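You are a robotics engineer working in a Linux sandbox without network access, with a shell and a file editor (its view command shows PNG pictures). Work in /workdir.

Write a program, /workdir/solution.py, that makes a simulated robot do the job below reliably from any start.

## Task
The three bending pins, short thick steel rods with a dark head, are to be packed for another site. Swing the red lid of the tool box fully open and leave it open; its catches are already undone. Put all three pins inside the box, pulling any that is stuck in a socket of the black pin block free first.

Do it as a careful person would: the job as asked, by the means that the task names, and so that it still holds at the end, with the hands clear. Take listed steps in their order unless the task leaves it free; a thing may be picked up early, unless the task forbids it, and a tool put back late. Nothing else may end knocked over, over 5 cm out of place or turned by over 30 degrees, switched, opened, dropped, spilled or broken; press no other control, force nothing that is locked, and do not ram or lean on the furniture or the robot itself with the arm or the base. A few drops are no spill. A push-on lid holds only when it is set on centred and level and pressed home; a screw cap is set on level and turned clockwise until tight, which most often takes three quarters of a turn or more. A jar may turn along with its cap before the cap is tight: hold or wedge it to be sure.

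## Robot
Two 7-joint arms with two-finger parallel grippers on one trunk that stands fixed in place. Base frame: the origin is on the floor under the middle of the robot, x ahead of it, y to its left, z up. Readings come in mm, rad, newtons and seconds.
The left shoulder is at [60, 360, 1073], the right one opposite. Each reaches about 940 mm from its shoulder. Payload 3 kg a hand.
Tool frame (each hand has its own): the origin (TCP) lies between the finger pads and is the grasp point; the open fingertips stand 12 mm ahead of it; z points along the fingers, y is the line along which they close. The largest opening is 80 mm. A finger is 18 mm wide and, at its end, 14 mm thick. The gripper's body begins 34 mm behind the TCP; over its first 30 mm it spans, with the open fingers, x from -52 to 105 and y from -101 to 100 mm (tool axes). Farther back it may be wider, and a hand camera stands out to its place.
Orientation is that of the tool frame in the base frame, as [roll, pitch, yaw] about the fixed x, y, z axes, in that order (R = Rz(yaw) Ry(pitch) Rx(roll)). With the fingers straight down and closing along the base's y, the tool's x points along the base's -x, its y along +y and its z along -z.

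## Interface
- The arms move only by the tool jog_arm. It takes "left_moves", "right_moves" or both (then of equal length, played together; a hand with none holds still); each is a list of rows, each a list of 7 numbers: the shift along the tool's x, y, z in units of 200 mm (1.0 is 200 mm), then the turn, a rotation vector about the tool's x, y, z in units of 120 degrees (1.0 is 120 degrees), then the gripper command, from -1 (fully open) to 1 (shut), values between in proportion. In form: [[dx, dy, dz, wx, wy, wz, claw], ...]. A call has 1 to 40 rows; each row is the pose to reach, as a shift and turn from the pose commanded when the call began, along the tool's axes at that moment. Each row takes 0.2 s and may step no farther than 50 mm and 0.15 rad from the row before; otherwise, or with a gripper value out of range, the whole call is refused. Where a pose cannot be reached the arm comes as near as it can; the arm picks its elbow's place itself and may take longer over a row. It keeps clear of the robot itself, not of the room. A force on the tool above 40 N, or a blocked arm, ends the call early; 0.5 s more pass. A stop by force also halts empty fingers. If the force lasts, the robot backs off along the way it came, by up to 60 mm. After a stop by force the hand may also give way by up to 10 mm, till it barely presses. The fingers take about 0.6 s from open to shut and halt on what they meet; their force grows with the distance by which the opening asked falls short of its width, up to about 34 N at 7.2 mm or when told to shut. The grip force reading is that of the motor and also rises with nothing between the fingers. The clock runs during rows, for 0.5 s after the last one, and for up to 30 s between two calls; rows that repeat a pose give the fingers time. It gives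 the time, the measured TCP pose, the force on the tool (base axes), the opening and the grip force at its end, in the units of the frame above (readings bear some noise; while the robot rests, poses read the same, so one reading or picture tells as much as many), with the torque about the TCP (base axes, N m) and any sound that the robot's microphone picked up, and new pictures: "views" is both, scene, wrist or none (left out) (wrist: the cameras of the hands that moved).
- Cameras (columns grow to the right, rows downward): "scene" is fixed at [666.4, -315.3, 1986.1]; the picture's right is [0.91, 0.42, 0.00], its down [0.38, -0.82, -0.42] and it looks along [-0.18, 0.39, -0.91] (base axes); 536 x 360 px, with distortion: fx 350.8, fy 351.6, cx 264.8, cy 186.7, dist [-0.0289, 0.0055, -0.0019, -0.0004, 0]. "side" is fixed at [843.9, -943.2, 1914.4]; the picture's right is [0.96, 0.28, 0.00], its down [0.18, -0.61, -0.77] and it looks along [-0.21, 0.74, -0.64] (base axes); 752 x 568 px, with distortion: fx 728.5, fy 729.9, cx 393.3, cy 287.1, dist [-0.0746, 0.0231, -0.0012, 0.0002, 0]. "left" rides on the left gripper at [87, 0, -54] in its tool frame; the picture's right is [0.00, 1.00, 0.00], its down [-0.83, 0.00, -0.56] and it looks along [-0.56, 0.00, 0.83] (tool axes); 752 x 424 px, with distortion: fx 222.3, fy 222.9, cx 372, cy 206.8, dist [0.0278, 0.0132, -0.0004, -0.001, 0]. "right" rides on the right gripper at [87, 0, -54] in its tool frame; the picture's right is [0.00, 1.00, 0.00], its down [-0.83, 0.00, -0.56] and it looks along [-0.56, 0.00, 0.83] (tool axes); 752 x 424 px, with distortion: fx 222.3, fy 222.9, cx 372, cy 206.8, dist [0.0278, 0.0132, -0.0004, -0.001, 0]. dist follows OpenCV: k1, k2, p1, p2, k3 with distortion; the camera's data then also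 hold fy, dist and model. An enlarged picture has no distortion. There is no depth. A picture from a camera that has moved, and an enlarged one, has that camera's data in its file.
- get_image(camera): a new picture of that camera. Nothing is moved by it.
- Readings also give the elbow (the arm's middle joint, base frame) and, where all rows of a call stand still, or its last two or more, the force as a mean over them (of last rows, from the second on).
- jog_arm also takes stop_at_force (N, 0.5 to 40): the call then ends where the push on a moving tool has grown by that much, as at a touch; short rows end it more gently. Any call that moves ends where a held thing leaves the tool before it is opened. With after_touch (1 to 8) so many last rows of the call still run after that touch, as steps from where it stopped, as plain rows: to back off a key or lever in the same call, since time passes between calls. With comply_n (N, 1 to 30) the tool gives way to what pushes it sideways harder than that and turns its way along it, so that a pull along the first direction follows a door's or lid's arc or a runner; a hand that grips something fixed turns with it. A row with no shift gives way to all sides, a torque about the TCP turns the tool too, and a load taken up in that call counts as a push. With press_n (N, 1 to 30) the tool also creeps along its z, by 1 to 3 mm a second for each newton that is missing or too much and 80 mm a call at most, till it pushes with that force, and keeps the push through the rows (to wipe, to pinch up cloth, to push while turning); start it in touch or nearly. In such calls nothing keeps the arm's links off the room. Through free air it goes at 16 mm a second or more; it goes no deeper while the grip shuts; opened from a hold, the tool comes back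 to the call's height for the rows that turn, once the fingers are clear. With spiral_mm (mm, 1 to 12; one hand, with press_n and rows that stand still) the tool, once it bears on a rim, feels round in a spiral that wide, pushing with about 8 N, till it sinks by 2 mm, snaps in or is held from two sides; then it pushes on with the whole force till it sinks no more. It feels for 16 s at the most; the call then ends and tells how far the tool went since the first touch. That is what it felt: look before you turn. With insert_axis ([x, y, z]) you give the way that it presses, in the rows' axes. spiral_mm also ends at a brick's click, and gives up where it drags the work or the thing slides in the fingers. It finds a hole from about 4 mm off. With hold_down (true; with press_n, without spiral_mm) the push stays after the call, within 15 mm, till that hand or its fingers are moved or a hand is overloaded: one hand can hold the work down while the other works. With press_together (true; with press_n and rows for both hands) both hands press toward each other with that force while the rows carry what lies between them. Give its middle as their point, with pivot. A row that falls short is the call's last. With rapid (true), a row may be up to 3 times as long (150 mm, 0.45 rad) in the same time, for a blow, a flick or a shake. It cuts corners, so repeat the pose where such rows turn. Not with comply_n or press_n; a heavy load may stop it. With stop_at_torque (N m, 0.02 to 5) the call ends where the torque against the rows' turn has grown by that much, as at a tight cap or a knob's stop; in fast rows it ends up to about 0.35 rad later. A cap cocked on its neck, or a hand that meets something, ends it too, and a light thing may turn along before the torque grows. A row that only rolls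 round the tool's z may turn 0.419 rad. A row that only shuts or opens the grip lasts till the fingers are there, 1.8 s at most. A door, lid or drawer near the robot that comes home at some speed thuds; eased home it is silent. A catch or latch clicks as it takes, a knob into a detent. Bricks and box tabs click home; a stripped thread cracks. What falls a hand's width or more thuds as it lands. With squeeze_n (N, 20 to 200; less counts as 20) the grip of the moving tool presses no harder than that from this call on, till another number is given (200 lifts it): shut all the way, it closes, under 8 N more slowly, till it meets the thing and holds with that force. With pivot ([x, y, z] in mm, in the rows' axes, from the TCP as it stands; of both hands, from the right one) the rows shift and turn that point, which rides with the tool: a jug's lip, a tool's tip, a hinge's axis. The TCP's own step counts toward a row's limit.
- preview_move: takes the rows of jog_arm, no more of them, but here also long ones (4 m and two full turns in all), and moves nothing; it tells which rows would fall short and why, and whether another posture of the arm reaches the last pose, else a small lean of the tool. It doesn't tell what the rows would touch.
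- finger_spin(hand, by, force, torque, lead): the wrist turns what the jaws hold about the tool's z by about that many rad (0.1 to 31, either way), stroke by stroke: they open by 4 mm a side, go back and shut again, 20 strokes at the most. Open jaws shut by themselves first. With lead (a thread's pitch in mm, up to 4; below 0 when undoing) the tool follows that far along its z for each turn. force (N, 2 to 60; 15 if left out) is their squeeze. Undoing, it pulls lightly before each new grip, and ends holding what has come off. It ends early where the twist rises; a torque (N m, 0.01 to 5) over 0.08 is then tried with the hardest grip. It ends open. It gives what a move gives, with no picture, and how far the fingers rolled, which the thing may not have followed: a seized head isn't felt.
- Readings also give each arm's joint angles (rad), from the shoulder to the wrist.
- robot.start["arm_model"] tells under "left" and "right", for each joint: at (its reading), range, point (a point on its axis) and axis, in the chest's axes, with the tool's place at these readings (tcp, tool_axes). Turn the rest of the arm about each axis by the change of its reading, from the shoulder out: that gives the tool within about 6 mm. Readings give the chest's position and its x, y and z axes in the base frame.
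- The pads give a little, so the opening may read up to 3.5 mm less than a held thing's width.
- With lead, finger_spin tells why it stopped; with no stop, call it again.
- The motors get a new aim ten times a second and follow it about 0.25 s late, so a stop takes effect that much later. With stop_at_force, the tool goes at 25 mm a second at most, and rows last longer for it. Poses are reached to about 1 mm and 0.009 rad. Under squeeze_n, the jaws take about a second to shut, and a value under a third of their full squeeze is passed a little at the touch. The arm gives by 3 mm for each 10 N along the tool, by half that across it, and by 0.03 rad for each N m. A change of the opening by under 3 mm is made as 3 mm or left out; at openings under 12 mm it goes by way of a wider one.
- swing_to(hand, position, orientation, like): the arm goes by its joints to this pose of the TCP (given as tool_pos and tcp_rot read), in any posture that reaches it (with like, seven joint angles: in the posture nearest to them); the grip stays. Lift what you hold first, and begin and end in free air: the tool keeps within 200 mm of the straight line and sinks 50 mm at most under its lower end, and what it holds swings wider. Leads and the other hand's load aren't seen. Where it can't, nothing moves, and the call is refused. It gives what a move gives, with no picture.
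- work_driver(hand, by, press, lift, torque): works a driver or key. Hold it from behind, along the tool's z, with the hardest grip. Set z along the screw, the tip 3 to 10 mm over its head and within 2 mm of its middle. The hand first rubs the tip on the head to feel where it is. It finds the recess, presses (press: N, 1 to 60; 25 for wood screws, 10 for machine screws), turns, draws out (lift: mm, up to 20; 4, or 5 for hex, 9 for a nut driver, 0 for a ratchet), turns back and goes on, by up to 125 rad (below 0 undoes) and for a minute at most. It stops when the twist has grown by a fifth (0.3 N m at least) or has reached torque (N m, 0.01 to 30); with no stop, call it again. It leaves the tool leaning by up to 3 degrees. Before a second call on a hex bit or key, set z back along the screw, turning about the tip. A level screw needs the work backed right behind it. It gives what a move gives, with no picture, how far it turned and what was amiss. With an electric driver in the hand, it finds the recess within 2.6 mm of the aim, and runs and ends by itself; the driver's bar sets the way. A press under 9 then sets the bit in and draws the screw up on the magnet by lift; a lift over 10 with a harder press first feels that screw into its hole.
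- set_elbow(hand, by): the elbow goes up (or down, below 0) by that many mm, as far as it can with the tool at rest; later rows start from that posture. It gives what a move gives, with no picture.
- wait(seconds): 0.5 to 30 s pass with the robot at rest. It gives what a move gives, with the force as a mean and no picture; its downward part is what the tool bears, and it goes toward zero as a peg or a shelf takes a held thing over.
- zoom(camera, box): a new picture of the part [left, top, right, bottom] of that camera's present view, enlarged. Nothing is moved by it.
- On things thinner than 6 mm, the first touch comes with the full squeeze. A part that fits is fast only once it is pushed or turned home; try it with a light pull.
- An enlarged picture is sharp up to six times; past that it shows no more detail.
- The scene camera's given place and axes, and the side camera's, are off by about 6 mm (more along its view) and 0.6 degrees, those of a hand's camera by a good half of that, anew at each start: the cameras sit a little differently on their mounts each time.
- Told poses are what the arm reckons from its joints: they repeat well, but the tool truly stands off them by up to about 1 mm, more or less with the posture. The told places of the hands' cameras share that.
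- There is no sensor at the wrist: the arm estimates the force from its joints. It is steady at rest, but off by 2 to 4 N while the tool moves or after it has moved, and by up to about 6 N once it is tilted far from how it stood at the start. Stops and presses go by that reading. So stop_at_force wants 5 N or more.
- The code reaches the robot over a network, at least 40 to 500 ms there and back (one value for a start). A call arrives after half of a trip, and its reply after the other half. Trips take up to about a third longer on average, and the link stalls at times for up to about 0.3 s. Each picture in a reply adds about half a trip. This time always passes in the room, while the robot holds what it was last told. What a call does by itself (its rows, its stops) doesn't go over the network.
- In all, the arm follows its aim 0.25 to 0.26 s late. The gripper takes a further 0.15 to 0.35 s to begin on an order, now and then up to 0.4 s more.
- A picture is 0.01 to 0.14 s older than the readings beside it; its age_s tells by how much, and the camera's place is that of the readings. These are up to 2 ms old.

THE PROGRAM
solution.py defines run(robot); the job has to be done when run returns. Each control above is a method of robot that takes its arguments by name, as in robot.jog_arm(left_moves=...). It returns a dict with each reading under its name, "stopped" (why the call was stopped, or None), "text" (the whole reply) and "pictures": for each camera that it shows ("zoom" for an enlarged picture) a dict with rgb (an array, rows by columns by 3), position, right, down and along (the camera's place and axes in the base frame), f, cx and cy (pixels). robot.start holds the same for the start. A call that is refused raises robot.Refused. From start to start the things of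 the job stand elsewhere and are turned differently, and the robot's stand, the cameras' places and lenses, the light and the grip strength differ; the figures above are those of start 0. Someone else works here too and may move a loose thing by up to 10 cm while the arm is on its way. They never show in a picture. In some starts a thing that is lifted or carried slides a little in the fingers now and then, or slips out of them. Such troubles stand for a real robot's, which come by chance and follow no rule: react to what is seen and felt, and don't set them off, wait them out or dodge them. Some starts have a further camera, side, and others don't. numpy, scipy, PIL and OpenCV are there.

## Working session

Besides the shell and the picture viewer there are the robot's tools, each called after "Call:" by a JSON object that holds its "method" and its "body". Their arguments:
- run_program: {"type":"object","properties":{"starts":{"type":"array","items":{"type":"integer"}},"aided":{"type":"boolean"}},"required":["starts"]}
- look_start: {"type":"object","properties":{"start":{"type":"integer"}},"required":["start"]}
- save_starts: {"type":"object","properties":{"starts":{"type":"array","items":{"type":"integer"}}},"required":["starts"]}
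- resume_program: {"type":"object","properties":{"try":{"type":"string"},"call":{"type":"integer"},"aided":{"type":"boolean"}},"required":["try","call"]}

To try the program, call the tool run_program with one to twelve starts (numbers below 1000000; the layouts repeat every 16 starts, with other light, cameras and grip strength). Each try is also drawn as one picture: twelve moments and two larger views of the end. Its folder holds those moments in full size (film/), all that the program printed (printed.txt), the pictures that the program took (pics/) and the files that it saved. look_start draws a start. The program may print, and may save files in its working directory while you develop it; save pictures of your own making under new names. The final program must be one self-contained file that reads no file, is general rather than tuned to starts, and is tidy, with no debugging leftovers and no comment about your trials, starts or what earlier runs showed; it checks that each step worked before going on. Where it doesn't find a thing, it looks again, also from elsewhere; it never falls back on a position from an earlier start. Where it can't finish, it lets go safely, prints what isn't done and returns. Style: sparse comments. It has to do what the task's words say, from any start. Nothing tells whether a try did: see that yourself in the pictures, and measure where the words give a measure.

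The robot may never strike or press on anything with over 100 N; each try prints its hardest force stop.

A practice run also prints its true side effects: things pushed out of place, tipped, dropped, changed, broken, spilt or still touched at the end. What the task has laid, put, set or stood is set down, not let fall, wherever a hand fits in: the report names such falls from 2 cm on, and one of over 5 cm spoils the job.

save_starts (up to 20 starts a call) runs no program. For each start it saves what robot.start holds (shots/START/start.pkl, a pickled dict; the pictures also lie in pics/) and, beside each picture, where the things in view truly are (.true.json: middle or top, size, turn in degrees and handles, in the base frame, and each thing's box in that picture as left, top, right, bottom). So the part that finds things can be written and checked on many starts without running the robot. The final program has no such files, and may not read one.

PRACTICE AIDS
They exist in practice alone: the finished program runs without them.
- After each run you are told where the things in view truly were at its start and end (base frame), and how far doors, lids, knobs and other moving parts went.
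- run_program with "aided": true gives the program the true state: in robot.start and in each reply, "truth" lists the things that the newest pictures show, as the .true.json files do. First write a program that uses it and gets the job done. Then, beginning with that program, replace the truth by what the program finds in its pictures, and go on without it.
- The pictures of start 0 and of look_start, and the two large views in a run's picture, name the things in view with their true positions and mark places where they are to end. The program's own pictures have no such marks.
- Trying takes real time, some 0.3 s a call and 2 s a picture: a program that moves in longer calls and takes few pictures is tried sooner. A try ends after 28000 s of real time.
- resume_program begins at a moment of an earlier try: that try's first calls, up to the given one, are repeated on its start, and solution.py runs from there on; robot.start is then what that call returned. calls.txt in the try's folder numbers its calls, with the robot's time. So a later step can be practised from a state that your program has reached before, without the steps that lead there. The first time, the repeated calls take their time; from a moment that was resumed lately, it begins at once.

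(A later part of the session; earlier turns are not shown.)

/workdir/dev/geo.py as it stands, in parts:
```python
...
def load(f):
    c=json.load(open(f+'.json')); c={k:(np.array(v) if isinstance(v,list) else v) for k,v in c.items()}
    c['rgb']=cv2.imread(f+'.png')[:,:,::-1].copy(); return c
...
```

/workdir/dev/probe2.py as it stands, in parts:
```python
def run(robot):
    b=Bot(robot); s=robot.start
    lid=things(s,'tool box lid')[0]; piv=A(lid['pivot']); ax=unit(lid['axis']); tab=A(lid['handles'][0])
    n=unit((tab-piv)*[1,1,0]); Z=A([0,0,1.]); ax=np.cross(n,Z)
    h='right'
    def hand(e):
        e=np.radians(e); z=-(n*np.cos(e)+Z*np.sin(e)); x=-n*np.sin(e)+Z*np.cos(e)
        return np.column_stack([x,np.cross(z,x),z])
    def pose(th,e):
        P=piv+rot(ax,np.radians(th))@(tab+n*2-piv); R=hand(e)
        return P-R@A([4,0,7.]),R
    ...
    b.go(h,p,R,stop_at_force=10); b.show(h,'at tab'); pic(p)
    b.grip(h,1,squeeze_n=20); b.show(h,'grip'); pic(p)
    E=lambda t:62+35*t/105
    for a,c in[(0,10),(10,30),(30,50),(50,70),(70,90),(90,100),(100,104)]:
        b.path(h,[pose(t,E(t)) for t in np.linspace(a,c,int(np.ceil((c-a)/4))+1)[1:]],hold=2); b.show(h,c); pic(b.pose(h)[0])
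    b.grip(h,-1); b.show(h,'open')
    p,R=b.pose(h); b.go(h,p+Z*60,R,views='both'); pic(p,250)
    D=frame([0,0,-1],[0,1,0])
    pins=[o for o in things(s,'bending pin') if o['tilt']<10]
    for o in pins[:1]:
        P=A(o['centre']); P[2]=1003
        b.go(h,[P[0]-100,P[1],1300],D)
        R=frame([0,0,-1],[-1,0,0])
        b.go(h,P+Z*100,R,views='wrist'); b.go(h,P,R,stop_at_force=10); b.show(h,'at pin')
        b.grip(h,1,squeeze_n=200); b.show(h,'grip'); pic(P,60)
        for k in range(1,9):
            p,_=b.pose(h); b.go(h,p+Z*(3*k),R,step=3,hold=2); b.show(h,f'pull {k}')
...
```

```bash
cd /workdir && cat > dev/p0_head.py <<'EOF'
"""Opens the tool box by the tab of its lid and lays the three bending pins inside.

Lengths are in mm and angles in rad, in the robot's base frame unless said otherwise.
"""
from dataclasses import dataclass, replace

import cv2
import numpy as np
from scipy import ndimage, optimize
from scipy.spatial.transform import Rotation

X, Y, Z = np.eye(3)
DEG = np.pi / 180

# Tool box, in its own frame: x to the front, y along the hinge, z up from the bench.
BOX_HALF = (105.0, 200.0)
WALL, FLOOR, RIM, LID_TOP, HANDLE_TOP = 4.0, 4.0, 124.0, 176.0, 210.0
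HINGE = np.array([-108.5, 0.0, RIM])
TAB = np.array([111.5, 0.0, 130.0])
TAB_HALF = np.array([6.0, 35.0, 5.0])
LID_OPEN = 105 * DEG

# Pins and pin block.
PIN_LENGTH, HEAD_LENGTH, SHAFT_RADIUS, HEAD_RADIUS = 115.0, 15.0, 10.0, 12.5
BLOCK_HALF = (74.0, 28.0)
BLOCK_PLATE, SOCKET_TOP, SOCKET_PITCH = 8.0, 45.0, 50.0

FINGERTIP = 12.0


class Trouble(Exception):
    """A step did not work; the caller may look again and retry."""


def unit(v):
    v = np.asarray(v, float)
    return v / np.linalg.norm(v, axis=-1, keepdims=True)


def turn(axis, angle):
    return Rotation.from_rotvec(np.asarray(axis, float) * angle).as_matrix()


def heading(angle):
    return np.array([np.cos(angle), np.sin(angle), 0.0])


def hand_frame(yaw, pitch=0.0, roll=0.0):
    """Fingers down, camera side toward yaw; pitch raises the camera side."""
    x = heading(yaw)
    return np.column_stack([x, np.cross(-Z, x), -Z]) @ turn(X, roll) @ turn(Y, pitch)


def blend(a, b, t):
    spin = Rotation.from_matrix(a[1].T @ b[1]).as_rotvec()
    return a[0] + (b[0] - a[0]) * t, a[1] @ turn(spin, t)


def solid(centre, half, axes=np.eye(3)):
    return np.asarray(centre, float), axes, np.asarray(half, float)


def distance_to(points, solids):
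    nearest = np.full(points.shape[:-1], np.inf)
    for centre, axes, half in solids:
        q = np.abs((points - centre) @ axes) - half
        outside = np.sqrt((np.maximum(q, 0) ** 2).sum(-1))
        nearest = np.minimum(nearest, outside + np.minimum(q.max(-1), 0))
    return nearest


@dataclass
class Box:
    origin: np.ndarray
    yaw: float
    lid: float = 0.0

    @property
    def axes(self):
        return turn(Z, self.yaw)

    @property
    def lid_axes(self):
        return self.axes @ turn(Y, -self.lid)

    def on_body(self, local):
        return self.origin + np.asarray(local, float) @ self.axes.T

    def on_lid(self, local):
        return self.on_body(HINGE) + (np.asarray(local, float) - HINGE) @ self.lid_axes.T

    def local(self, point):
        return (point - self.origin) @ self.axes

    def holds(self, point):
        x, y, z = self.local(point)
        return abs(x) < BOX_HALF[0] and abs(y) < BOX_HALF[1] and z < RIM

    def solids(self):
        a, b = BOX_HALF
        body = []
        for s in (-1, 1):
            body += [([s * (a - WALL / 2), 0, RIM / 2], [WALL / 2, b, RIM / 2]),
                     ([0, s * (b - WALL / 2), RIM / 2], [a, WALL / 2, RIM / 2]),
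                     ([a + 22, s * 112, 86], [23, 22, 14])]
        lid = [([0, 0, (RIM + LID_TOP) / 2], [a, b, (LID_TOP - RIM) / 2]),
               ([0, 0, (LID_TOP + HANDLE_TOP) / 2], [10, 76, (HANDLE_TOP - LID_TOP) / 2])]
        if self.lid > LID_OPEN - 5 * DEG:
            lid.append((TAB, [TAB_HALF[0], 135, TAB_HALF[2]]))
        return ([solid(self.on_body(c), h, self.axes) for c, h in body]
                + [solid(self.on_lid(c), h, self.lid_axes) for c, h in lid])


@dataclass
class Pin:
    top: np.ndarray
    way: np.ndarray

    def at(self, length):
        return self.top + self.way * length

    @property
    def middle(self):
        return self.at(PIN_LENGTH / 2)

    @property
    def upright(self):
        return self.way[2] < -0.8

    def solids(self):
        side = unit(np.cross(self.way, X if self.upright else Z))
        axes = np.column_stack([self.way, side, np.cross(self.way, side)])
        return [solid(self.middle, [PIN_LENGTH / 2, HEAD_RADIUS, HEAD_RADIUS], axes)]


@dataclass
class Block:
    origin: np.ndarray
    yaw: float

    def sockets(self):
        return [self.origin + heading(self.yaw) * SOCKET_PITCH * k for k in (-1, 0, 1)]

    def solids(self):
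        return [solid(self.origin, [*BLOCK_HALF, SOCKET_TOP], turn(Z, self.yaw))]


EOF
cat > dev/p1_kin.py <<'EOF'
class Chain:
    """Kinematics of one arm, for many postures at once, and its shape as spheres."""

    def __init__(self, start, side):
        model = start["arm_model"][side]
        chest = np.array(start["chest axes"]).T
        place = np.array(start["chest position"])
        self.mirror = 1 if side == "right" else -1
        self.rest = np.array(model["at"])
        self.low, self.high = np.array(model["range"]).T
        self.point = np.array(model["point"]) @ chest.T + place
        self.axis = unit(model["axis"]) @ chest.T
        self.tcp = chest @ model["tcp"] + place
        self.tool = Rotation.from_matrix(chest @ np.array(model["tool_axes"]).T).as_matrix()
        self.cross = np.array([np.cross(np.eye(3), a) for a in self.axis])
        self.arm_spheres = self._arm_spheres()

    def _arm_spheres(self):
        shoulder, _, upper, elbow, wrist = self.point[:5]
        forearm = self.axis[4] * np.sign(self.axis[4] @ (elbow - wrist))
        inner = self.axis[5] * self.mirror
        spheres = [(2, shoulder + (upper - shoulder) * t, 62) for t in (0.3, 0.55, 0.8)]
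        spheres += [(3, elbow + self.axis[3] * s, 62) for s in (-50, 0, 50)]
        spheres += [(4, wrist + forearm * t, 58) for t in (0, 160, 210, 260, 310)]
        spheres += [(4, wrist + forearm * t + inner * s, r)
                    for t, s, r in ((0, 50, 55), (0, 88, 45), (50, 90, 42), (100, 85, 42), (150, 55, 48))]
        spheres += [(5, self.tcp - self.tool[:, 2] * t, r) for t, r in ((165, 46), (205, 52), (245, 46))]
        return [np.array(column) for column in zip(*spheres)]

    def hand_spheres(self, opening, load=()):
        """Rows of x, y, z, radius in the tool frame; the fingers and the load come last."""
        body = [(0, y, -54, 21) for y in np.linspace(-81, 81, 10)]
        body += [(0, y, -84, 25) for y in np.linspace(-77, 77, 7)]
        body += [(0, 0, -120, 45), (-34, 0, -56, 20), (-34, 0, -86, 20), (93, 0, -62, 21), (62, 0, -82, 12)]
        body += [(t, -t * self.mirror, -120, r) for t, r in ((30, 34), (55, 28))]
        ends = [(0, s * (opening / 2 + y), z, r)
                for s in (-1, 1) for y, z, r in ((6, 3, 9), (9, -10, 10), (14, -24, 12))]
        return np.array(body + ends + list(load), float), len(body)

    def links(self, postures):
        angle = (postures - self.rest)[..., None, None]
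        R = np.eye(3) + np.sin(angle) * self.cross + (1 - np.cos(angle)) * (self.cross @ self.cross)
        t = self.point - (R @ self.point[:, :, None])[..., 0]
        for i in range(1, 7):
            t[:, i] = t[:, i - 1] + (R[:, i - 1] @ t[:, i, :, None])[..., 0]
            R[:, i] = R[:, i - 1] @ R[:, i]
        return R, t

    def forward(self, postures):
        R, t = self.links(np.atleast_2d(postures))
        return R[:, 6] @ self.tcp + t[:, 6], R[:, 6] @ self.tool

    def solve(self, postures, place, frame, rounds):
        """Least-motion steps toward the poses; gives the postures and whether they got there."""
        for _ in range(rounds):
            R, t = self.links(postures)
            tcp = R[:, 6] @ self.tcp + t[:, 6]
            D = frame @ (R[:, 6] @ self.tool).transpose(0, 2, 1)
            spin = (D[:, [2, 0, 1], [1, 2, 0]] - D[:, [1, 2, 0], [2, 0, 1]]) / 2
            angle = np.arctan2(np.linalg.norm(spin, axis=1), (np.trace(D, axis1=1, axis2=2) - 1) / 2)
            error = np.hstack([(place - tcp) / 300, unit(spin + 1e-12) * angle[:, None]])
            axis = (R @ self.axis[:, :, None])[..., 0]
            lever = tcp[:, None] - (R @ self.point[:, :, None])[..., 0] - t
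            J = np.concatenate([np.cross(axis, lever) / 300, axis], 2)
            step = (J @ np.linalg.solve(J.transpose(0, 2, 1) @ J + 1e-3 * np.eye(6), error[..., None]))[..., 0]
            step /= np.maximum(1, np.abs(step).max(1, keepdims=True) / 0.5)
            postures = np.clip(postures + step, self.low, self.high)
        return postures, np.linalg.norm(error, axis=1) < 4e-3

    def seeds(self, place, frame, rng):
        """Varied elbow-up postures that point the arm and the hand roughly the right way."""
        n = len(place)
        offset = place - self.point[0]
        bearing = np.arctan2(offset[:, 1], offset[:, 0]) * self.mirror
        swivel = rng.uniform(-1.5, 1.5, n)
        postures = np.column_stack([bearing - 0.8 * swivel, rng.uniform(0.1, 0.8, n), swivel, rng.uniform(1.1, 2, n),
                                    -0.5 * swivel, rng.uniform(1, 1.8, n), np.zeros(n)])
        side = np.einsum("nij,ni->nj", self.forward(postures)[1], frame[:, :, 0])
        middle = (self.low[6] + self.high[6]) / 2 + rng.uniform(-0.7, 0.7, n)
        twist = np.arctan2(side[:, 1], side[:, 0]) * self.mirror
        postures[:, 6] = (twist - middle + np.pi) % (2 * np.pi) - np.pi + middle
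        return np.clip(postures, self.low, self.high)

    def joint_room(self, postures):
        room = np.minimum(postures - self.low, self.high - postures).min(1)
        return np.minimum(room, postures[:, 3] - 0.55)  # the arm is straight near 0.47

    def spheres(self, postures, hand):
        R, t = self.links(postures)
        link, centre, radius = self.arm_spheres
        arm = (R[:, link] @ centre[:, :, None])[..., 0] + t[:, link]
        tool = (hand[:, :3] @ self.tool.T + self.tcp) @ R[:, 6].transpose(0, 2, 1) + t[:, 6, None]
        return np.concatenate([arm, tool], 1), np.concatenate([radius + 12, hand[:, 3]])


@dataclass
class Room:
    """What one arm has to keep clear of. The fingers and their load may come down to the bench."""
    bench: float
    solids: list
    other_arm: tuple

    def clearance(self, chain, postures, hand, with_fingers=True):
        shape, n_body = hand
        centres, radii = chain.spheres(postures, shape if with_fingers else shape[:n_body])
        gaps = distance_to(centres, self.solids) - radii
        n = len(chain.arm_spheres[0]) + n_body
        gaps[:, :n] = np.minimum(gaps[:, :n], centres[:, :n, 2] - radii[:n] - self.bench - FLOOR)
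        others, other_radii = self.other_arm
        square = (centres ** 2).sum(-1)[..., None] - 2 * centres @ others.T + (others ** 2).sum(-1)
        apart = (np.sqrt(np.maximum(square, 0)) - other_radii).min(-1) - radii - 20
        return np.minimum(gaps, apart).min(1)


@dataclass
class Plan:
    score: float
    gap: float
    poses: list
    postures: np.ndarray
    note: object


def best_plans(chain, options, rooms, hand, rng, now, with_fingers=True, tries=12, wanted_gap=14):
    """Ranks options (cost, poses, note), each followed from several first postures."""
    steps = len(options[0][1])
    rooms = rooms if isinstance(rooms, list) else [rooms] * steps
    places = np.array([[p for p, _ in poses] for _, poses, _ in options])
    frames = np.array([[R for _, R in poses] for _, poses, _ in options])
    which = np.repeat(np.arange(len(options)), tries)
    postures = chain.seeds(places[which, 0], frames[which, 0], rng)
    postures[::tries] = now
    path = np.zeros((len(which), 0, 7))
    gap = np.full(len(which), float(wanted_gap))
    slack = np.full(len(which), 0.3)
    for k in range(steps):
        postures, reached = chain.solve(postures, places[which, k], frames[which, k], 5 if k else 18)
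        slack = np.minimum(slack, chain.joint_room(postures))
        keep = reached & (slack > 0.08)
        if keep.any():
            gap[keep] = np.minimum(gap[keep], rooms[k].clearance(chain, postures[keep], hand, with_fingers))
        keep &= gap > 1
        path = np.concatenate([path, postures[:, None]], 1)[keep]
        which, postures, gap, slack = which[keep], postures[keep], gap[keep], slack[keep]
        if not keep.any():
            return []
    cost = np.array([option[0] for option in options])[which]
    elbow = chain.spheres(path[:, 0], hand[0])[0][:, 4, 2] - chain.point[0, 2]
    score = (25 * np.sqrt(gap / wanted_gap) + 30 * slack - cost - np.abs(path[:, 0] - now).sum(1) * 0.6
             - np.abs(path[:, :, 2]).max(1) * 2 - np.maximum(0, 170 - elbow) * 0.1)
    return [Plan(score[i], gap[i], options[which[i]][1], path[i], options[which[i]][2])
            for i in np.argsort(-score)[:8]]


EOF
cat > dev/p2_opts.py <<'EOF'
TAB_GRIP = TAB + [2.0, 0, 0]
PAD_CORNER = np.array([4.0, 0.0, 7.0])
NECK = 28.0


def tab_pose(box, lid, lean, side):
    """The pads pinch the tab's ends with their leading corner, about which the tab can swivel."""
    frame = hand_frame(box.yaw + (np.pi if side > 0 else 0), lean * side)
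    return replace(box, lid=lid).on_lid(TAB_GRIP) - frame @ (PAD_CORNER * [side, 1, 1]), frame


def lid_swing(box, first_lean, last_lean, side, steps):
    return [tab_pose(box, t * LID_OPEN, first_lean + (last_lean - first_lean) * t, side)
            for t in np.linspace(0, 1, steps)]


def backed_off(pose, distance):
    return pose[0] - pose[1][:, 2] * distance, pose[1]


def raised(pose, height):
    return pose[0] + Z * height, pose[1]


def lid_options(box):
    options = []
    for side, leans in ((1, (22, 30, 40)), (-1, (32, 40))):
        for first in leans:
            for last in (0, -10, -25):
                note = first * DEG, last * DEG, side
                swing = lid_swing(box, *note, 9)
                poses = [backed_off(swing[0], 90)] + swing + [backed_off(swing[-1], 40)]
                options.append((abs(first - 30) * 0.1 + abs(last + 10) * 0.1 + (side < 0) * 3, poses, note))
    return options


def pick_options(pin):
    """Poses: above, grip, lifted. A standing pin is held under its head, a lying one across its middle."""
    options = []
    if pin.upright:
        for yaw in np.arange(0, 360, 15) * DEG:
            for lean in (15, 25, 35, 45):
                grip = pin.at(NECK), hand_frame(yaw, -lean * DEG)
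                options.append((abs(lean - 25) * 0.15, [backed_off(grip, 75), backed_off(grip, 35), grip,
                                                        raised(grip, 30), raised(grip, 55)], (yaw, -lean * DEG, NECK)))
        return options
    along = np.arctan2(pin.way[1], pin.way[0])
    for yaw in (along, along + np.pi):
        for pitch in (0, 10, 20):
            for roll in (0, -10, 10):
                for length in (54, 42, 66):
                    frame = hand_frame(yaw, pitch * DEG, roll * DEG)
                    grip = pin.at(length) + Z * (4 + 0.15 * pitch + 0.4 * abs(roll)), frame
                    cost = pitch * 0.15 + abs(roll) * 0.6 + abs(length - 54) * 0.15
                    options.append((cost, [raised(grip, 110), raised(grip, 50), grip, raised(grip, 50)],
                                    (yaw, pitch * DEG, length)))
    return options


def lay_poses(spot, yaw, roll, slope, reach, height):
    """Lowers a held pin till it lies level with the grip over spot.

    slope is the angle by which its far end, reach ahead of the grip on the camera's side, dips below
    the tool's x. A steep pin is set down on that end and swivels in the pads as the hand sinks.
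    """
    if abs(slope) < 22 * DEG:
        end = spot + Z * (FINGERTIP + 2.5 + 8 * abs(slope) + 22 * abs(roll)), hand_frame(yaw, max(slope, 0), roll)
        return [raised(end, h) for h in (height + 30, height * 0.8, height * 0.6, height * 0.4, height * 0.2, 10, 0)]
    first = min(slope, 50 * DEG)
    poses = []
    for t in np.linspace(0, 1, 5):
        dip = first + (4 * DEG - first) * t
        place = spot + heading(yaw) * reach * (1 - np.cos(dip)) * 0.5
        place = place + Z * (reach * np.sin(dip) + SHAFT_RADIUS * np.cos(dip) + 22 * abs(roll) * t)
        poses.append((place, hand_frame(yaw, (slope - first) * (1 - t), roll)))
    rise = max(height + 30 - reach * np.sin(first), 30)
    return [raised(poses[0], rise + reach * np.sin(first)), raised(poses[0], rise / 2 + 20)] + poses


EOF
cat > dev/reach.py <<'EOF'
import pickle,json,time,sys
exec(open('/workdir/dev/p0_head.py').read()+open('/workdir/dev/p1_kin.py').read()+open('/workdir/dev/p2_opts.py').read())
np.set_printoptions(precision=2,suppress=True,linewidth=160)
rng=np.random.default_rng(0)
for i in range(16):
    s=pickle.load(open(f'/workdir/shots/{i}/start.pkl','rb')); T=json.load(open(f'/workdir/shots/{i}/pics/000_scene.true.json'))['things']+json.load(open(f'/workdir/shots/{i}/pics/000_right.true.json'))['things']
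    b=[o for o in T if o['name']=='tool box'][0]; box=Box(np.array([*b['centre'][:2],900.]),(b['yaw']-90)*DEG)
    cs=sorted({tuple(o['centre']) for o in T if o['name']=='bending pin'},key=lambda c:c[1])
    pins=[Pin(np.array(c)+Z*57.5,-Z) if c[2]>940 else Pin(np.array(c)-Y*57.5,Y) for c in cs]
    block=Block(np.array([cs[1][0],cs[1][1]+50,900.]),np.pi/2)
    ch={h:Chain(s,h) for h in('left','right')}
    far=(np.array([[0,0,5000.]]),np.array([1.]))
    fixed=[solid([-80,0,1200],[100,45,500]),solid([cs[1][0]+170+500,0,1200],[500,2000,1000])]+block.solids()
    t0=time.time(); out=[]
    def f(pl): return '%4.0f/%2.0f'%(pl[0].score,pl[0].gap) if pl else '   -   '
    for h in ch:
        rooms=[Room(900,fixed+replace(box,lid=a*LID_OPEN).solids()+sum([p.solids() for p in pins],[]),far) for a in [0,*np.linspace(0,1,9),1]]
        pl=best_plans(ch[h],lid_options(box),rooms,ch[h].hand_spheres(80),rng,ch[h].rest,False,24)
        out.append('lid'+h[0]+f(pl)+(str(np.round(np.array(pl[0].note)/[DEG,DEG,1]).astype(int)) if pl else ''))
    ob=replace(box,lid=LID_OPEN)
    for k,p in enumerate(pins):
        room=Room(900,fixed+ob.solids()+sum([q.solids() for q in pins[k+1:]],[]),far)
        pl=best_plans(ch['right'],pick_options(p),room,ch['right'].hand_spheres(46),rng,ch['right'].rest)
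        out.append(f'p{k}'+f(pl)+(str(np.round(np.array(pl[0].note[:2])/DEG).astype(int)) if pl else ''))
    print(i,' '.join(out))
    room=Room(900,fixed+ob.solids(),far)
    for h in ch:
        o=[]
        for y in(-84,-42,0,42,84):
            opts=[]
            for sg in(1,-1):
                for dy in(0,-20,20):
                  for roll in(0,-10,10):
                    yaw=box.yaw+(0 if sg>0 else np.pi)+dy*DEG
                    opts.append((abs(roll)*.3+abs(dy)*.1,lay_poses(box.on_body([-26*sg,y,FLOOR]),yaw,roll*DEG,65*DEG,87,RIM),None))
            o.append(f(best_plans(ch[h],opts,room,ch[h].hand_spheres(40),rng,ch[h].rest)))
        print('     lay',h[0],' '.join(o))
print(time.time()-t0)
EOF
python3 dev/reach.py
```

```text
0 lidl   -    lidr   -    p0  31/14[270   0] p1  32/14[195 -25] p2   -   
     lay l   30/14   31/13   31/13   30/13   28/14
     lay r   29/13   29/14   29/14   25/13   20/13
1 lidl  25/14[22  0  1] lidr   -    p0  32/14[90  0] p1  32/14[240 -25] p2  24/14[300 -35]
     lay l   30/14   32/13   32/13   32/13   31/14
     lay r   29/14   31/13   31/13   31/13   31/14
2 lidl  21/14[22  0  1] lidr   -    p0  31/14[270   0] p1  32/14[195 -25] p2  29/14[285 -25]
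     lay l   31/14   32/13   32/13   32/13   31/14
     lay r   26/13   29/13   31/13   31/13   31/14
3 lidl  28/14[ 30 -10   1] lidr   -    p0  32/14[90  0] p1  31/14[195 -25] p2  30/14[255 -25]
     lay l   30/13   31/13   31/13   31/13   30/14
     lay r    -       -       -       -       -   
4 lidl  32/14[ 22 -10   1] lidr   -    p0  31/14[270   0] p1  32/14[120 -25] p2  32/14[180 -25]
     lay l    -       -       -       -       -   
     lay r   28/14   29/13   25/13    -       -   
5 lidl  32/14[ 30 -10   1] lidr   -    p0  31/14[90  0] p1  32/14[120 -25] p2  32/14[180 -25]
     lay l   30/14   31/13   31/13   31/13   30/13
     lay r   29/14   29/14   26/14   23/13    -   
6 lidl  30/14[30  0  1] lidr   -    p0  31/14[90  0] p1  32/14[195 -25] p2  29/14[270 -35]
     lay l   29/13   29/14   28/13   29/13   26/13
     lay r    -       -       -       -       -   
7 lidl  31/14[ 30 -10   1] lidr   -    p0  32/14[90  0] p1  32/14[120 -25] p2  32/14[180 -25]
     lay l   30/14   31/13   31/13   31/13   29/13
     lay r   27/13   27/14   27/14   22/14    -   
8 lidl  25/14[40  0 -1] lidr   -    p0  32/14[90  0] p1  32/14[195 -25] p2  31/14[240 -25]
     lay l   29/14   30/14   31/13   31/13   30/14
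     lay r    -       -       7/ 1   25/14   25/13
9 lidl   -    lidr   -    p0  31/14[270   0] p1  32/14[195 -25] p2  31/14[300 -25]
     lay l   31/14   32/13   32/13   32/13   31/14
     lay r   28/14   29/13   31/13   31/13   31/14
10 lidl  25/14[40  0 -1] lidr   -    p0  31/14[90  0] p1  32/14[195 -25] p2  31/14[240 -25]
     lay l   30/13   31/13   31/13   31/13   30/14
     lay r    -       -      23/11   28/13   28/13
11 lidl  26/14[30  0  1] lidr   -    p0  31/14[90  0] p1  32/14[195 -25] p2  30/14[255 -25]
     lay l   31/14   32/13   32/13   32/13   31/14
     lay r   29/14   31/13   31/13   31/13   31/14
12 lidl   -    lidr   -    p0  32/14[90  0] p1  32/14[135 -25] p2  32/14[165 -25]
     lay l   31/14   32/13   32/13   32/13   31/14
     lay r    -       -       -       -      18/13
13 lidl   -    lidr   -    p0  32/14[90  0] p1  31/14[210 -25] p2  28/14[270 -35]
     lay l   29/13   30/13   30/14   31/13   30/14
     lay r    -       -      16/14   25/13   27/13
14 lidl  28/14[ 30 -10   1] lidr   -    p0  32/14[90  0] p1  32/14[120 -25] p2  32/14[165 -25]
     lay l   30/13   31/13   31/13   31/13   30/14
     lay r    -       -       -       -       -   
15 lidl   -    lidr   -    p0  31/14[90  0] p1  32/14[195 -25] p2  27/14[270 -35]
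     lay l   31/14   32/13   32/13   32/13   31/14
     lay r   30/14   31/13   31/13   32/13   31/14
2.096343994140625
```

```bash
cd /workdir && cat > dev/dbg.py <<'EOF'
src=open('/workdir/dev/reach.py').read()
exec(src[:src.index('    t0=time.time()')].replace('for i in range(16):','for i in [9]:'))
for h in ch:
    c=ch[h]; cost,poses,note=lid_options(box)[4]
    P=np.array([poses[0][0]]*8); F=np.array([poses[0][1]]*8)
    q=c.seeds(P,F,rng); print(h,np.einsum('nij,nij->nj',c.forward(q)[1],F)[:4])
    for k,(p,R) in enumerate(poses):
        q,ok=c.solve(q,p,R,18 if k==0 else 5)
        a=([0,*np.linspace(0,1,9),1])[k]
        room=Room(900,fixed+replace(box,lid=a*LID_OPEN).solids(),far)
        print(k,ok.astype(int),room.clearance(c,q,c.hand_spheres(80),False).round(),c.joint_room(q)[:3],q[0])
EOF
python3 dev/dbg.py
```

```text
left [[0.66 0.73 0.48]
 [0.77 0.93 0.71]
 [0.76 1.   0.76]
 [0.69 0.74 0.52]]
0 [1 1 0 1 1 1 1 1] [86. 99. -5. -7. 20. 37. 93. 57.] [0.35 0.42 0.  ] [ 0.36 -0.66  0.38  2.69 -0.19  0.69 -2.28]
1 [1 1 1 1 1 1 1 1] [22. 22. 13. 11. 22. 22. 22. 22.] [0.32 0.4  0.16] [ 0.18 -0.42  0.47  2.72 -0.34  0.41 -2.17]
2 [1 1 1 1 1 1 1 1] [28. 28. 20. 18. 28. 28. 28. 28.] [0.44 0.51 0.18] [ 0.3  -0.45  0.34  2.59 -0.2   0.64 -2.34]
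3 [1 1 1 1 1 1 1 1] [34. 34. 29. 27. 34. 34. 34. 34.] [0.62 0.67 0.25] [ 0.33 -0.42  0.27  2.42 -0.13  0.85 -2.45]
4 [1 1 1 1 1 1 1 1] [39. 39. 39. 39. 39. 39. 39. 39.] [0.83 0.86 0.37] [ 0.33 -0.33  0.22  2.21 -0.08  1.03 -2.53]
5 [1 1 1 1 1 1 1 1] [43. 43. 43. 43. 43. 43. 43. 43.] [1.06 1.09 0.52] [ 0.31 -0.19  0.19  1.96 -0.06  1.22 -2.59]
6 [1 1 1 1 1 1 1 1] [46. 46. 46. 46. 46. 46. 46. 46.] [1.01 0.95 0.84] [ 0.3  -0.01  0.17  1.68 -0.04  1.4  -2.64]
7 [1 0 1 1 1 1 1 1] [48. 48. 48. 48. 48. 48. 48. 48.] [0.79 0.68 0.71] [ 0.28  0.21  0.15  1.34 -0.03  1.6  -2.67]
8 [1 1 1 1 1 1 1 1] [49. 49. 49. 49. 49. 49. 49. 49.] [0.24 0.2  0.2 ] [ 0.29  0.56  0.14  0.79 -0.04  1.88 -2.7 ]
9 [0 0 0 0 0 0 0 0] [19. 15. 14. 14. 19. 15. 20. 13.] [-0.26 -0.3  -0.3 ] [ 0.3   0.88  0.15  0.29 -0.05  2.13 -2.71]
10 [0 0 0 0 0 0 0 0] [40. 34. 34. 34. 20. 21. 42. 30.] [0.24 0.2  0.2 ] [ 0.23  0.58  0.18  0.79 -0.04  1.94 -2.7 ]
right [[0.95 0.99 0.94]
 [0.66 0.58 0.38]
 [0.86 1.   0.86]
 [0.82 1.   0.82]]
0 [1 1 1 1 1 1 1 1] [83. 94. 83. 90. 91. 34. 97. 81.] [0.88 0.89 0.88] [ 0.8  -0.09  0.25  2.16 -0.57  0.85 -1.8 ]
1 [1 1 1 1 1 1 1 1] [22. 22. 22. 22. 22. 22. 22. 22.] [0.87 0.86 0.87] [ 0.75  0.08  0.21  2.16 -0.71  0.69 -1.71]
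2 [1 1 1 1 1 1 1 1] [28. 28. 28. 28. 28. 28. 28. 28.] [0.97 0.96 0.97] [ 0.73  0.04  0.22  2.07 -0.49  0.82 -1.93]
3 [1 1 1 1 1 1 1 1] [34. 34. 34. 34. 34. 34. 34. 34.] [1.13 1.12 1.12] [ 0.71  0.06  0.22  1.91 -0.34  0.98 -2.09]
4 [1 1 1 1 1 1 1 1] [39. 39. 39. 39. 39. 39. 39. 39.] [1.14 1.15 1.14] [ 0.69  0.13  0.2   1.69 -0.24  1.16 -2.21]
5 [1 1 1 1 1 1 1 1] [43. 43. 43. 43. 43. 43. 43. 43.] [0.85 0.85 0.85] [ 0.67  0.26  0.18  1.4  -0.18  1.36 -2.31]
6 [1 1 1 1 1 1 1 1] [46. 46. 46. 46. 46. 46. 46. 46.] [0.41 0.4  0.41] [ 0.66  0.5   0.17  0.96 -0.14  1.62 -2.39]
7 [0 0 0 0 0 0 0 0] [29. 27. 29. 27. 27. 25. 26. 29.] [-0.41 -0.43 -0.41] [ 0.69  0.96  0.1   0.14 -0.1   2.03 -2.47]
8 [0 0 0 0 0 0 0 0] [14. 10. 14. 12. 12.  1.  7. 12.] [0.09 0.07 0.09] [ 0.6   0.71  0.14  0.64 -0.05  1.84 -2.47]
9 [0 0 0 0 0 0 0 0] [-11. -24. -11. -22. -22. -22. -23.  -9.] [-0.41 -0.43 -0.41] [ 0.61  1.01  0.14  0.14 -0.06  2.08 -2.5 ]
10 [0 0 0 0 0 0 0 0] [ -8. -11.  -8.  -9.  -9. -24. -16.  -6.] [0.09 0.07 0.09] [ 0.54  0.72  0.17  0.64 -0.04  1.89 -2.49]
```

```bash
cd /workdir && python3 - <<'EOF'
s=open('dev/p2_opts.py').read()
s=s.replace("for last in (0, -10, -25):","for last in (60, 45, 30, 15, 0, -15):").replace("abs(last + 10) * 0.1","abs(last - 5) * 0.1")
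open('dev/p2_opts.py','w').write(s)
s=open('dev/reach.py').read()
s=s.replace("    room=Room(900,fixed+ob.solids(),far)\n","    if len(sys.argv)>1: continue\n    room=Room(900,fixed+ob.solids(),far)\n")
open('dev/reach.py','w').write(s)
EOF
python3 dev/reach.py 1
```

```text
0 lidl   -    lidr  21/14[30 60  1] p0  31/14[270   0] p1  32/14[195 -25] p2   -   
1 lidl  25/14[22  0  1] lidr  28/14[30 30  1] p0  32/14[270   0] p1  32/14[225 -25] p2  24/11[285 -35]
2 lidl  21/14[22  0  1] lidr  27/14[30 45  1] p0  31/14[270   0] p1  32/14[195 -25] p2  29/14[285 -25]
3 lidl  29/14[30 30  1] lidr   -    p0  32/14[90  0] p1  31/14[195 -25] p2  30/14[270 -25]
4 lidl  31/14[22  0  1] lidr   -    p0  31/14[270   0] p1  32/14[135 -25] p2  32/14[180 -25]
5 lidl  31/14[30  0  1] lidr   -    p0  31/14[90  0] p1  32/14[195 -25] p2  32/14[195 -25]
6 lidl  31/14[30 15  1] lidr   -    p0  32/14[90  0] p1  32/14[195 -25] p2  29/14[285 -35]
7 lidl  31/14[30  0  1] lidr   -    p0  32/14[90  0] p1  32/14[135 -25] p2  32/14[180 -25]
8 lidl  27/14[30 45  1] lidr   -    p0  32/14[90  0] p1  32/14[195 -25] p2  31/14[255 -25]
9 lidl  28/14[30 15  1] lidr  26/14[30 45  1] p0  31/14[270   0] p1  32/14[195 -25] p2  31/14[255 -25]
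10 lidl  26/14[30 60  1] lidr   -    p0  32/14[90  0] p1  32/14[195 -25] p2  31/14[255 -25]
11 lidl  28/14[22 15  1] lidr  28/14[30 30  1] p0  31/14[90  0] p1  32/14[195 -25] p2  30/14[255 -25]
12 lidl  28/14[22 15  1] lidr   -    p0  32/14[90  0] p1  32/14[120 -25] p2  32/14[165 -25]
13 lidl  27/14[30 45  1] lidr   -    p0  32/14[90  0] p1  31/14[210 -25] p2  26/14[270 -35]
14 lidl  29/14[30 30  1] lidr   -    p0  32/14[90  0] p1  32/14[120 -25] p2  32/14[165 -25]
15 lidl  28/14[22 15  1] lidr  28/14[30 30  1] p0  32/14[90  0] p1  32/14[195 -25] p2  26/14[270 -35]
1.3799223899841309
```

```bash
cd /workdir && cat > dev/p3_arm.py <<'EOF'
class Arm:
    """Moves one arm and keeps its latest readings."""

    def __init__(self, rig, side):
        self.rig, self.side = rig, side
        self.chain = Chain(rig.robot.start, side)
        self.aim = self.pose
        self.claw = -1.0

    def reading(self, name):
        return np.array(self.rig.reply[f"{self.side}_{name}"], float)

    @property
    def pose(self):
        return self.reading("tool_pos"), Rotation.from_euler("xyz", self.reading("tcp_rot")).as_matrix()

    @property
    def posture(self):
        return self.reading("joint angles")

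    @property
    def opening(self):
        return float(self.reading("opening"))

    def jog(self, poses, step=30.0, **options):
        """Goes through the poses in straight lines; tells whether it got to the last one."""
        path, last = [], self.aim
        for pose in poses:
            angle = Rotation.from_matrix(last[1].T @ pose[1]).magnitude()
            n = int(max(np.linalg.norm(pose[0] - last[0]) / step, angle / min(0.12, step / 100))) + 1
            path += [blend(last, pose, (k + 1) / n) for k in range(n)]
            last = pose
        for first in range(0, len(path), 40):
            part = path[first:first + 40]
            place, frame = self.aim
            rows = [[*((p - place) @ frame / 200).tolist(),
                     *(Rotation.from_matrix(frame.T @ R).as_rotvec() / (120 * DEG)).tolist(), self.claw]
                    for p, R in part]
            self.rig.reply = self.rig.robot.jog_arm(**{f"{self.side}_moves": rows}, **options)
            self.aim = part[-1]
            if self.rig.reply["stopped"] or not self.is_at(self.aim, 12, 0.08):
                self.aim = self.pose
                return False
        return True

    def is_at(self, pose, distance, angle):
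        place, frame = self.pose
        return (np.linalg.norm(place - pose[0]) < distance
                and Rotation.from_matrix(frame.T @ pose[1]).magnitude() < angle)

    def set_fingers(self, opening, **options):
        self.claw = float(np.clip(1 - opening / 40, -1, 1))
        self.jog([self.aim] * 5, **options)

    def swing(self, posture):
        place, frame = (value[0] for value in self.chain.forward(posture))
        try:
            self.rig.reply = self.rig.robot.swing_to(
                hand=self.side, position=place.tolist(), like=posture.tolist(),
                orientation=Rotation.from_matrix(frame).as_euler("xyz").tolist())
        except self.rig.robot.Refused as why:
            raise Trouble(f"the {self.side} arm cannot swing there: {why}") from None
        self.aim = place, frame
        if self.rig.reply["stopped"] or not self.is_at(self.aim, 12, 0.08):
            self.aim = self.pose
            raise Trouble(f"the {self.side} arm was stopped on its way")

    def route(self, goal, room, hand, rng):
        """Postures in short hops along a clear way to the goal, by two raised corners if need be."""
        chain, now, n = self.chain, self.posture, 240
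        share = np.sort(rng.choice([0, 0, 0.25, 0.5, 0.75, 1, 1], (n, 2)), axis=1)
        corners = now + (goal - now) * share.reshape(-1, 1)
        place, frame = chain.forward(corners)
        size = np.repeat(np.linspace(0, 1, n) ** 0.7, 2)[:, None]
        shift = rng.uniform([-260, -170, 0], [60, 170, 330], (2 * n, 3)) * size
        corners = chain.solve(corners, place + shift, frame, 12)[0].reshape(n, 2, 7)
        ways = [[now, goal]] + [[now, a, b, goal] for a, b in corners]
        ends = room.clearance(chain, np.array([now, goal]), hand)
        for wanted in (14, 6):
            for way in ways:
                hops = []
                for a, b in zip(way, way[1:]):
                    change = np.abs((b - a) * [1, 1, 1, 1, 0.7, 0.7, 0.4]).max()
                    if change > 0.004:
                        hops += list(np.linspace(a, b, int(change / 0.55) + 2)[1:])
                stops = [now] + hops
                fine = np.vstack([now] + [np.linspace(a, b, 13)[1:] for a, b in zip(stops, stops[1:])])
                from_ends = np.abs(fine[:, None] - [now, goal]).max(2)
                needed = np.minimum(wanted, (ends - 1 + 40 * from_ends).min(1))
                if (room.clearance(chain, fine, hand) >= needed).all() and \
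                        (chain.joint_room(fine) > min(0.05, chain.joint_room(fine[:1])[0] - 0.01)).all():
                    return hops
        return None


EOF
cat > dev/util.py <<'EOF'
np.set_printoptions(precision=2, suppress=True, linewidth=200)
def things(rep,name):
    return [o for o in rep['truth'] if o['name']==name]
def show(arm,tag=''):
    l=arm.rig.reply; h=arm.side
    print(tag,'t',l['clock'],'p',l[h+'_tool_pos'],'err',arm.pose[0]-arm.aim[0],'F',l[h+'_ft_force'],'T',l[h+'_wrist_torque'],'op',l[h+'_opening'],'gf',l[h+'_grasp_force'],l['stopped'] or '', *[x for x in l['text'].split('\n') if 'heard' in x.lower()])
def uproject(c,P):
    P=np.atleast_2d(P)-c['position']; x=P@c['right']/(P@c['along']); y=P@c['down']/(P@c['along'])
    return np.column_stack([c['f']*x+c['cx'],c['f']*y+c['cy']])
def zoom_at(robot,cam,c,P,half):
    u,v=uproject(c,P)[0]; H,W=c['rgb'].shape[:2]; hv=half*H/W
    l=int(np.clip(u-half,0,W-2*half)); t=int(np.clip(v-hv,0,H-2*hv))
    return robot.zoom(camera=cam,box=[l,t,int(l+2*half),int(t+2*hv)])
EOF
cat > dev/probe4.py <<'EOF'
class Rig: pass
def run(robot):
    rig=Rig(); rig.robot=robot; rig.reply=s=robot.start; rng=np.random.default_rng(0)
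    L,R=Arm(rig,'left'),Arm(rig,'right')
    lid=things(s,'tool box lid')[0]; d=np.array(lid['handles'][0])-lid['pivot']
    box=Box(np.array([*lid['centre'][:2],900.]),np.arctan2(d[1],d[0]))
    cs=sorted({tuple(o['centre']) for o in things(s,'bending pin')},key=lambda c:c[1])
    pins=[Pin(np.array(c)+Z*57.5,-Z) if c[2]>940 else Pin(np.array(c)-Y*57.5,Y) for c in cs]
    block=Block(np.array([cs[1][0],cs[1][1]+50,900.]),np.pi/2)
    fixed=[solid([-80,0,1200],[100,45,500]),solid([cs[1][0]+170+500,0,1200],[500,2000,1000])]+block.solids()
    def room(arm,box,pins):
        o=R if arm is L else L; c,r=o.chain.spheres(o.posture[None],o.chain.hand_spheres(80)[0])
        return Room(900,fixed+box.solids()+sum([p.solids() for p in pins],[]),(c[0],r))
    def travel(arm,q,rm,hand):
        hops=arm.route(q,rm,hand,rng); print('hops',len(hops))
        for h in hops: arm.swing(h)
    def pic(P,half=90):
        r=zoom_at(robot,'side',s['pictures']['side'],P,half)
        print('   ',[(o['now'],o['pivot']) for o in things(r,'tool box lid')],[(o['centre'],o['tilt']) for o in things(r,'bending pin')])
    def goto(arm,pose):
        hand=arm.chain.hand_spheres(80); rm=room(arm,box,pins)
        pl=best_plans(arm.chain,[(0,[pose],0)],rm,hand,rng,arm.posture,tries=40)[0]; travel(arm,pl.postures[0],rm,hand)
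    goto(R,(np.array([450,-380,1300.]),hand_frame(np.pi)))
    hand=L.chain.hand_spheres(80)
    pl=best_plans(L.chain,lid_options(box),[room(L,replace(box,lid=a*LID_OPEN),pins) for a in [0,*np.linspace(0,1,9),1]],hand,rng,L.posture,False,24)[0]
    print(pl.note,pl.score)
    travel(L,pl.postures[0],room(L,box,pins),hand); robot.get_image(camera='left')
    L.jog([pl.poses[1]],10); show(L,'at tab'); L.set_fingers(0,squeeze_n=20,views='wrist'); show(L,'grip')
    sw=lid_swing(box,*pl.note,22)
    for k in range(1,22,3):
        L.jog(sw[k:k+3]+[sw[k+2]]*2,12); show(L,(k+2)*5)
        if k in(10,16,19): pic(L.pose[0])
    L.set_fingers(80,views='wrist'); show(L,'open'); L.jog([pl.poses[-1]]); box=replace(box,lid=LID_OPEN)
    goto(L,(box.on_body([60,0,420]),hand_frame(box.yaw,0))); robot.get_image(camera='left'); pic(box.origin+Z*120,250)
    goto(L,(np.array([250,480,1400.]),hand_frame(np.pi)))
    for k,y in((1,0),(2,-45)):
        pin=pins[k]; rest=[p for j,p in enumerate(pins) if j==0 or j>k]; hand=R.chain.hand_spheres(46)
        pl=best_plans(R.chain,pick_options(pin),room(R,box,rest),hand,rng,R.posture)[0]; print(pl.note)
        R.set_fingers(46); travel(R,pl.postures[0],room(R,box,rest+[pin]),hand); robot.get_image(camera='right')
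        R.jog([pl.poses[2]],10); show(R,'at pin'); R.set_fingers(0,squeeze_n=200,views='wrist'); show(R,'grip')
        for dz in (3,6,10,15,20,30,55):
            ok=R.jog([raised(pl.poses[2],dz)]*3,3); show(R,f'pull {dz}')
            if not ok: break
        pic(R.pose[0]); robot.get_image(camera='right')
        slope=np.pi/2+pl.note[1]; d=np.array([np.cos(slope),0,np.sin(slope)])
        hand=R.chain.hand_spheres(24,[(*(d*t),12) for t in range(-20,90,20)])
        opts=[(0,lay_poses(box.on_body([-26*sg,y,FLOOR]),box.yaw+(0 if sg>0 else np.pi),0,slope,87,RIM),None) for sg in(1,-1)]
        pl=best_plans(R.chain,opts,room(R,box,rest),R.chain.hand_spheres(40),rng,R.posture,tries=40)[0]
        travel(R,pl.postures[0],room(R,box,rest),hand); show(R,'above'); robot.get_image(camera='right')
        for p in pl.poses[1:]:
            R.jog([p]*3,6,views='wrist'); show(R,'lay'); print('      ',[(o['centre'],o['tilt']) for o in things(rig.reply,'bending pin')])
        R.set_fingers(36,views='wrist'); show(R,'released'); R.jog([raised(R.aim,170)],views='wrist'); print([(o['centre'],o['tilt'],o['foot_top_z']) for o in things(rig.reply,'bending pin')])
EOF
cat dev/p0_head.py dev/p1_kin.py dev/p2_opts.py dev/p3_arm.py dev/util.py dev/probe4.py > solution.py
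```

```text
(no output)
```

Call:
{"method": "run_program", "body": {"starts": [5], "aided": true}}

```text
start 5: the program ran to its end; ended at 163 s after 85 calls; force stops 0; side effects: none; picture: runs/005_start5/film.png
truly, at the start (base frame, mm): tool box lid middle [560.0, 232.0, 1067.0], turned to -0.0 degrees (shut 0.0, open 105.0); bending pin middle [748.0, -230.0, 965.0], turned 0.0 degrees; tool box middle [559.0, 234.0, 963.0], turned 15.0 degrees; bending pin middle [748.0, -130.0, 965.0], turned 0.0 degrees; bending pin middle [570.0, -317.0, 910.0], turned 0.0 degrees; left tool box catch middle [485.0, 77.0, 986.0], turned to 90.0 degrees (shut 0.0, open 90.0)
truly, at the end (base frame, mm): tool box lid middle [513.0, 405.0, 1118.0], turned to 105.0 degrees (shut 0.0, open 105.0); bending pin middle [571.0, 242.0, 915.0], turned -163.0 degrees; tool box middle [559.0, 234.0, 963.0], turned 15.0 degrees; bending pin middle [512.0, 222.0, 915.0], turned 15.0 degrees; bending pin middle [570.0, -317.0, 910.0], turned 0.0 degrees; left tool box catch middle [486.0, 77.0, 986.0], turned to 90.0 degrees (shut 0.0, open 90.0); right tool box catch middle [702.0, 135.0, 986.0], turned to 90.0 degrees (shut 0.0, open 90.0); vice jaw middle [408.0, 460.0, 970.0], slid to -0.0 (shut 0.0, open 80.0); vice screw bar middle [333.0, 460.0, 946.0], turned to -0.0 degrees (shut 0.0, open 200.0); lid middle [928.0, 200.0, 1115.0], turned -90.0 degrees; motor oil bottle middle [928.0, 200.0, 1011.0], turned -90.0 degrees; anti-spatter spray bottle trigger middle [903.0, 407.0, 1080.0], turned to -0.0 degrees (shut 0.0, open 20.0); measuring jug middle [908.0, 20.0, 972.0], turned -70.0 degrees; anti-spatter spray bottle middle [918.0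, 380.0, 1012.0], turned -60.0 degrees
truly, parts that move: tool box lid turns from 0 (shut) to 105 (open) degrees: -0 at the start, -0 to 105 on the way, 105 at the end; left tool box catch turns from 0 (shut) to 90 (open) degrees: 90 at the start, 90 to 90 on the way, 90 at the end; right tool box catch turns from 0 (shut) to 90 (open) degrees: 90 at the start, 90 to 90 on the way, 90 at the end; anti-spatter spray bottle trigger turns from 0 (shut) to 20 (open) degrees: -0 at the start, -0 to -0 on the way, -0 at the end; vice jaw slides from 0 (shut) to 80 (open) mm: -0 at the start, -0 to -0 on the way, -0 at the end; vice screw bar turns from 0 (shut) to 200 (open) degrees: -0 at the start, -0 to -0 on the way, -0 at the end
00.9] err [-0.3  0.6  0.4] F [0.7, 0.1, -6.0] T [-0.06, 0.03, -0.14] op 18.5 gf 35.5 
pull 10 t 124.5 p [747.7, -129.8, 1004.7] err [-0.3  0.2  0.2] F [0.4, -0.2, -6.8] T [0.0, 0.04, -0.08] op 18.5 gf 34.9 
pull 15 t 126.1 p [748.0, -130.2, 1009.6] err [ 0.  -0.2  0.1] F [1.9, -1.4, -5.7] T [0.01, 0.13, -0.2] op 18.5 gf 35.3 
pull 20 t 127.7 p [748.1, -130.1, 1014.6] err [ 0.1 -0.1  0.1] F [1.3, -1.1, -5.3] T [-0.08, 0.11, -0.07] op 18.5 gf 34.8 
pull 30 t 129.8 p [748.3, -129.9, 1024.5] err [0.3 0.1 0. ] F [0.3, -1.4, -5.8] T [-0.06, -0.03, -0.09] op 18.5 gf 34.8 
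pull 55 t 133.0 p [747.9, -130.2, 1049.5] err [-0.1 -0.2  0. ] F [1.9, -0.7, -4.9] T [-0.11, 0.16, -0.08] op 18.5 gf 35.2 
    [(105.0, [531.0, 337.0, 1024.0])] [([571.0, 242.0, 915.0], 89), ([749.0, -130.0, 1020.0], 0), ([570.0, -317.0, 910.0], 89)]
hops 4
above t 141.3 p [518.9, 210.1, 1131.6] err [-0.36 -0.11  0.53] F [-0.3, -0.1, -4.1] T [-0.06, 0.04, -0.02] op 18.5 gf 35.6 
lay t 146.2 p [519.1, 210.6, 1041.1] err [-0.16  0.39  0.35] F [0.8, -0.5, -4.0] T [0.02, 0.01, 0.03] op 18.5 gf 35.5 
       [([571.0, 242.0, 915.0], 89), ([514.0, 229.0, 1018.0], 40), ([570.0, -317.0, 910.0], 89)]
lay t 149.8 p [518.8, 210.1, 977.6] err [-0.46 -0.11  0.53] F [-0.3, 0.2, -0.8] T [-0.06, 0.1, 0.04] op 18.5 gf 34.7 
       [([571.0, 242.0, 915.0], 89), ([513.0, 229.0, 954.0], 40), ([570.0, -317.0, 910.0], 89)]
lay t 151.7 p [521.7, 203.2, 971.2] err [ 0.86 -1.14  5.22] F [-0.7, -2.0, 9.0] T [-0.04, 0.2, 0.03] op 18.5 gf 35.1 
       [([571.0, 242.0, 915.0], 89), ([516.0, 224.0, 950.0], 47), ([570.0, -317.0, 910.0], 89)]
lay t 153.6 p [522.4, 199.4, 954.3] err [ 0.34 -0.39  1.89] F [0.2, -1.5, 2.6] T [0.18, 0.14, 0.05] op 18.5 gf 35.0 
       [([571.0, 242.0, 915.0], 89), ([515.0, 225.0, 939.0], 62), ([570.0, -317.0, 910.0], 89)]
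lay t 155.6 p [522.4, 197.1, 938.1] err [-0.48  0.36  1.21] F [-1.0, -0.2, 2.4] T [0.38, 0.14, -0.02] op 18.5 gf 34.8 
       [([571.0, 242.0, 915.0], 89), ([515.0, 224.0, 929.0], 74), ([570.0, -317.0, 910.0], 89)]
lay t 157.6 p [523.6, 195.0, 921.7] err [ 0.33 -0.31  1.66] F [0.6, -1.8, 2.0] T [0.29, 0.09, -0.12] op 18.3 gf 35.1 
       [([571.0, 242.0, 915.0], 89), ([515.0, 223.0, 918.0], 86), ([570.0, -317.0, 910.0], 89)]
released t 160.2 p [523.4, 195.0, 921.7] err [ 0.13 -0.31  1.66] F [0.4, -0.4, 0.4] T [-0.01, 0.02, -0.07] op 36.3 gf 0.0 
[([571.0, 242.0, 915.0], 89, [902.0, 927.0]), ([512.0, 222.0, 915.0], 89, [902.0, 927.0]), ([570.0, -317.0, 910.0], 89, [898.0, 923.0])]
```

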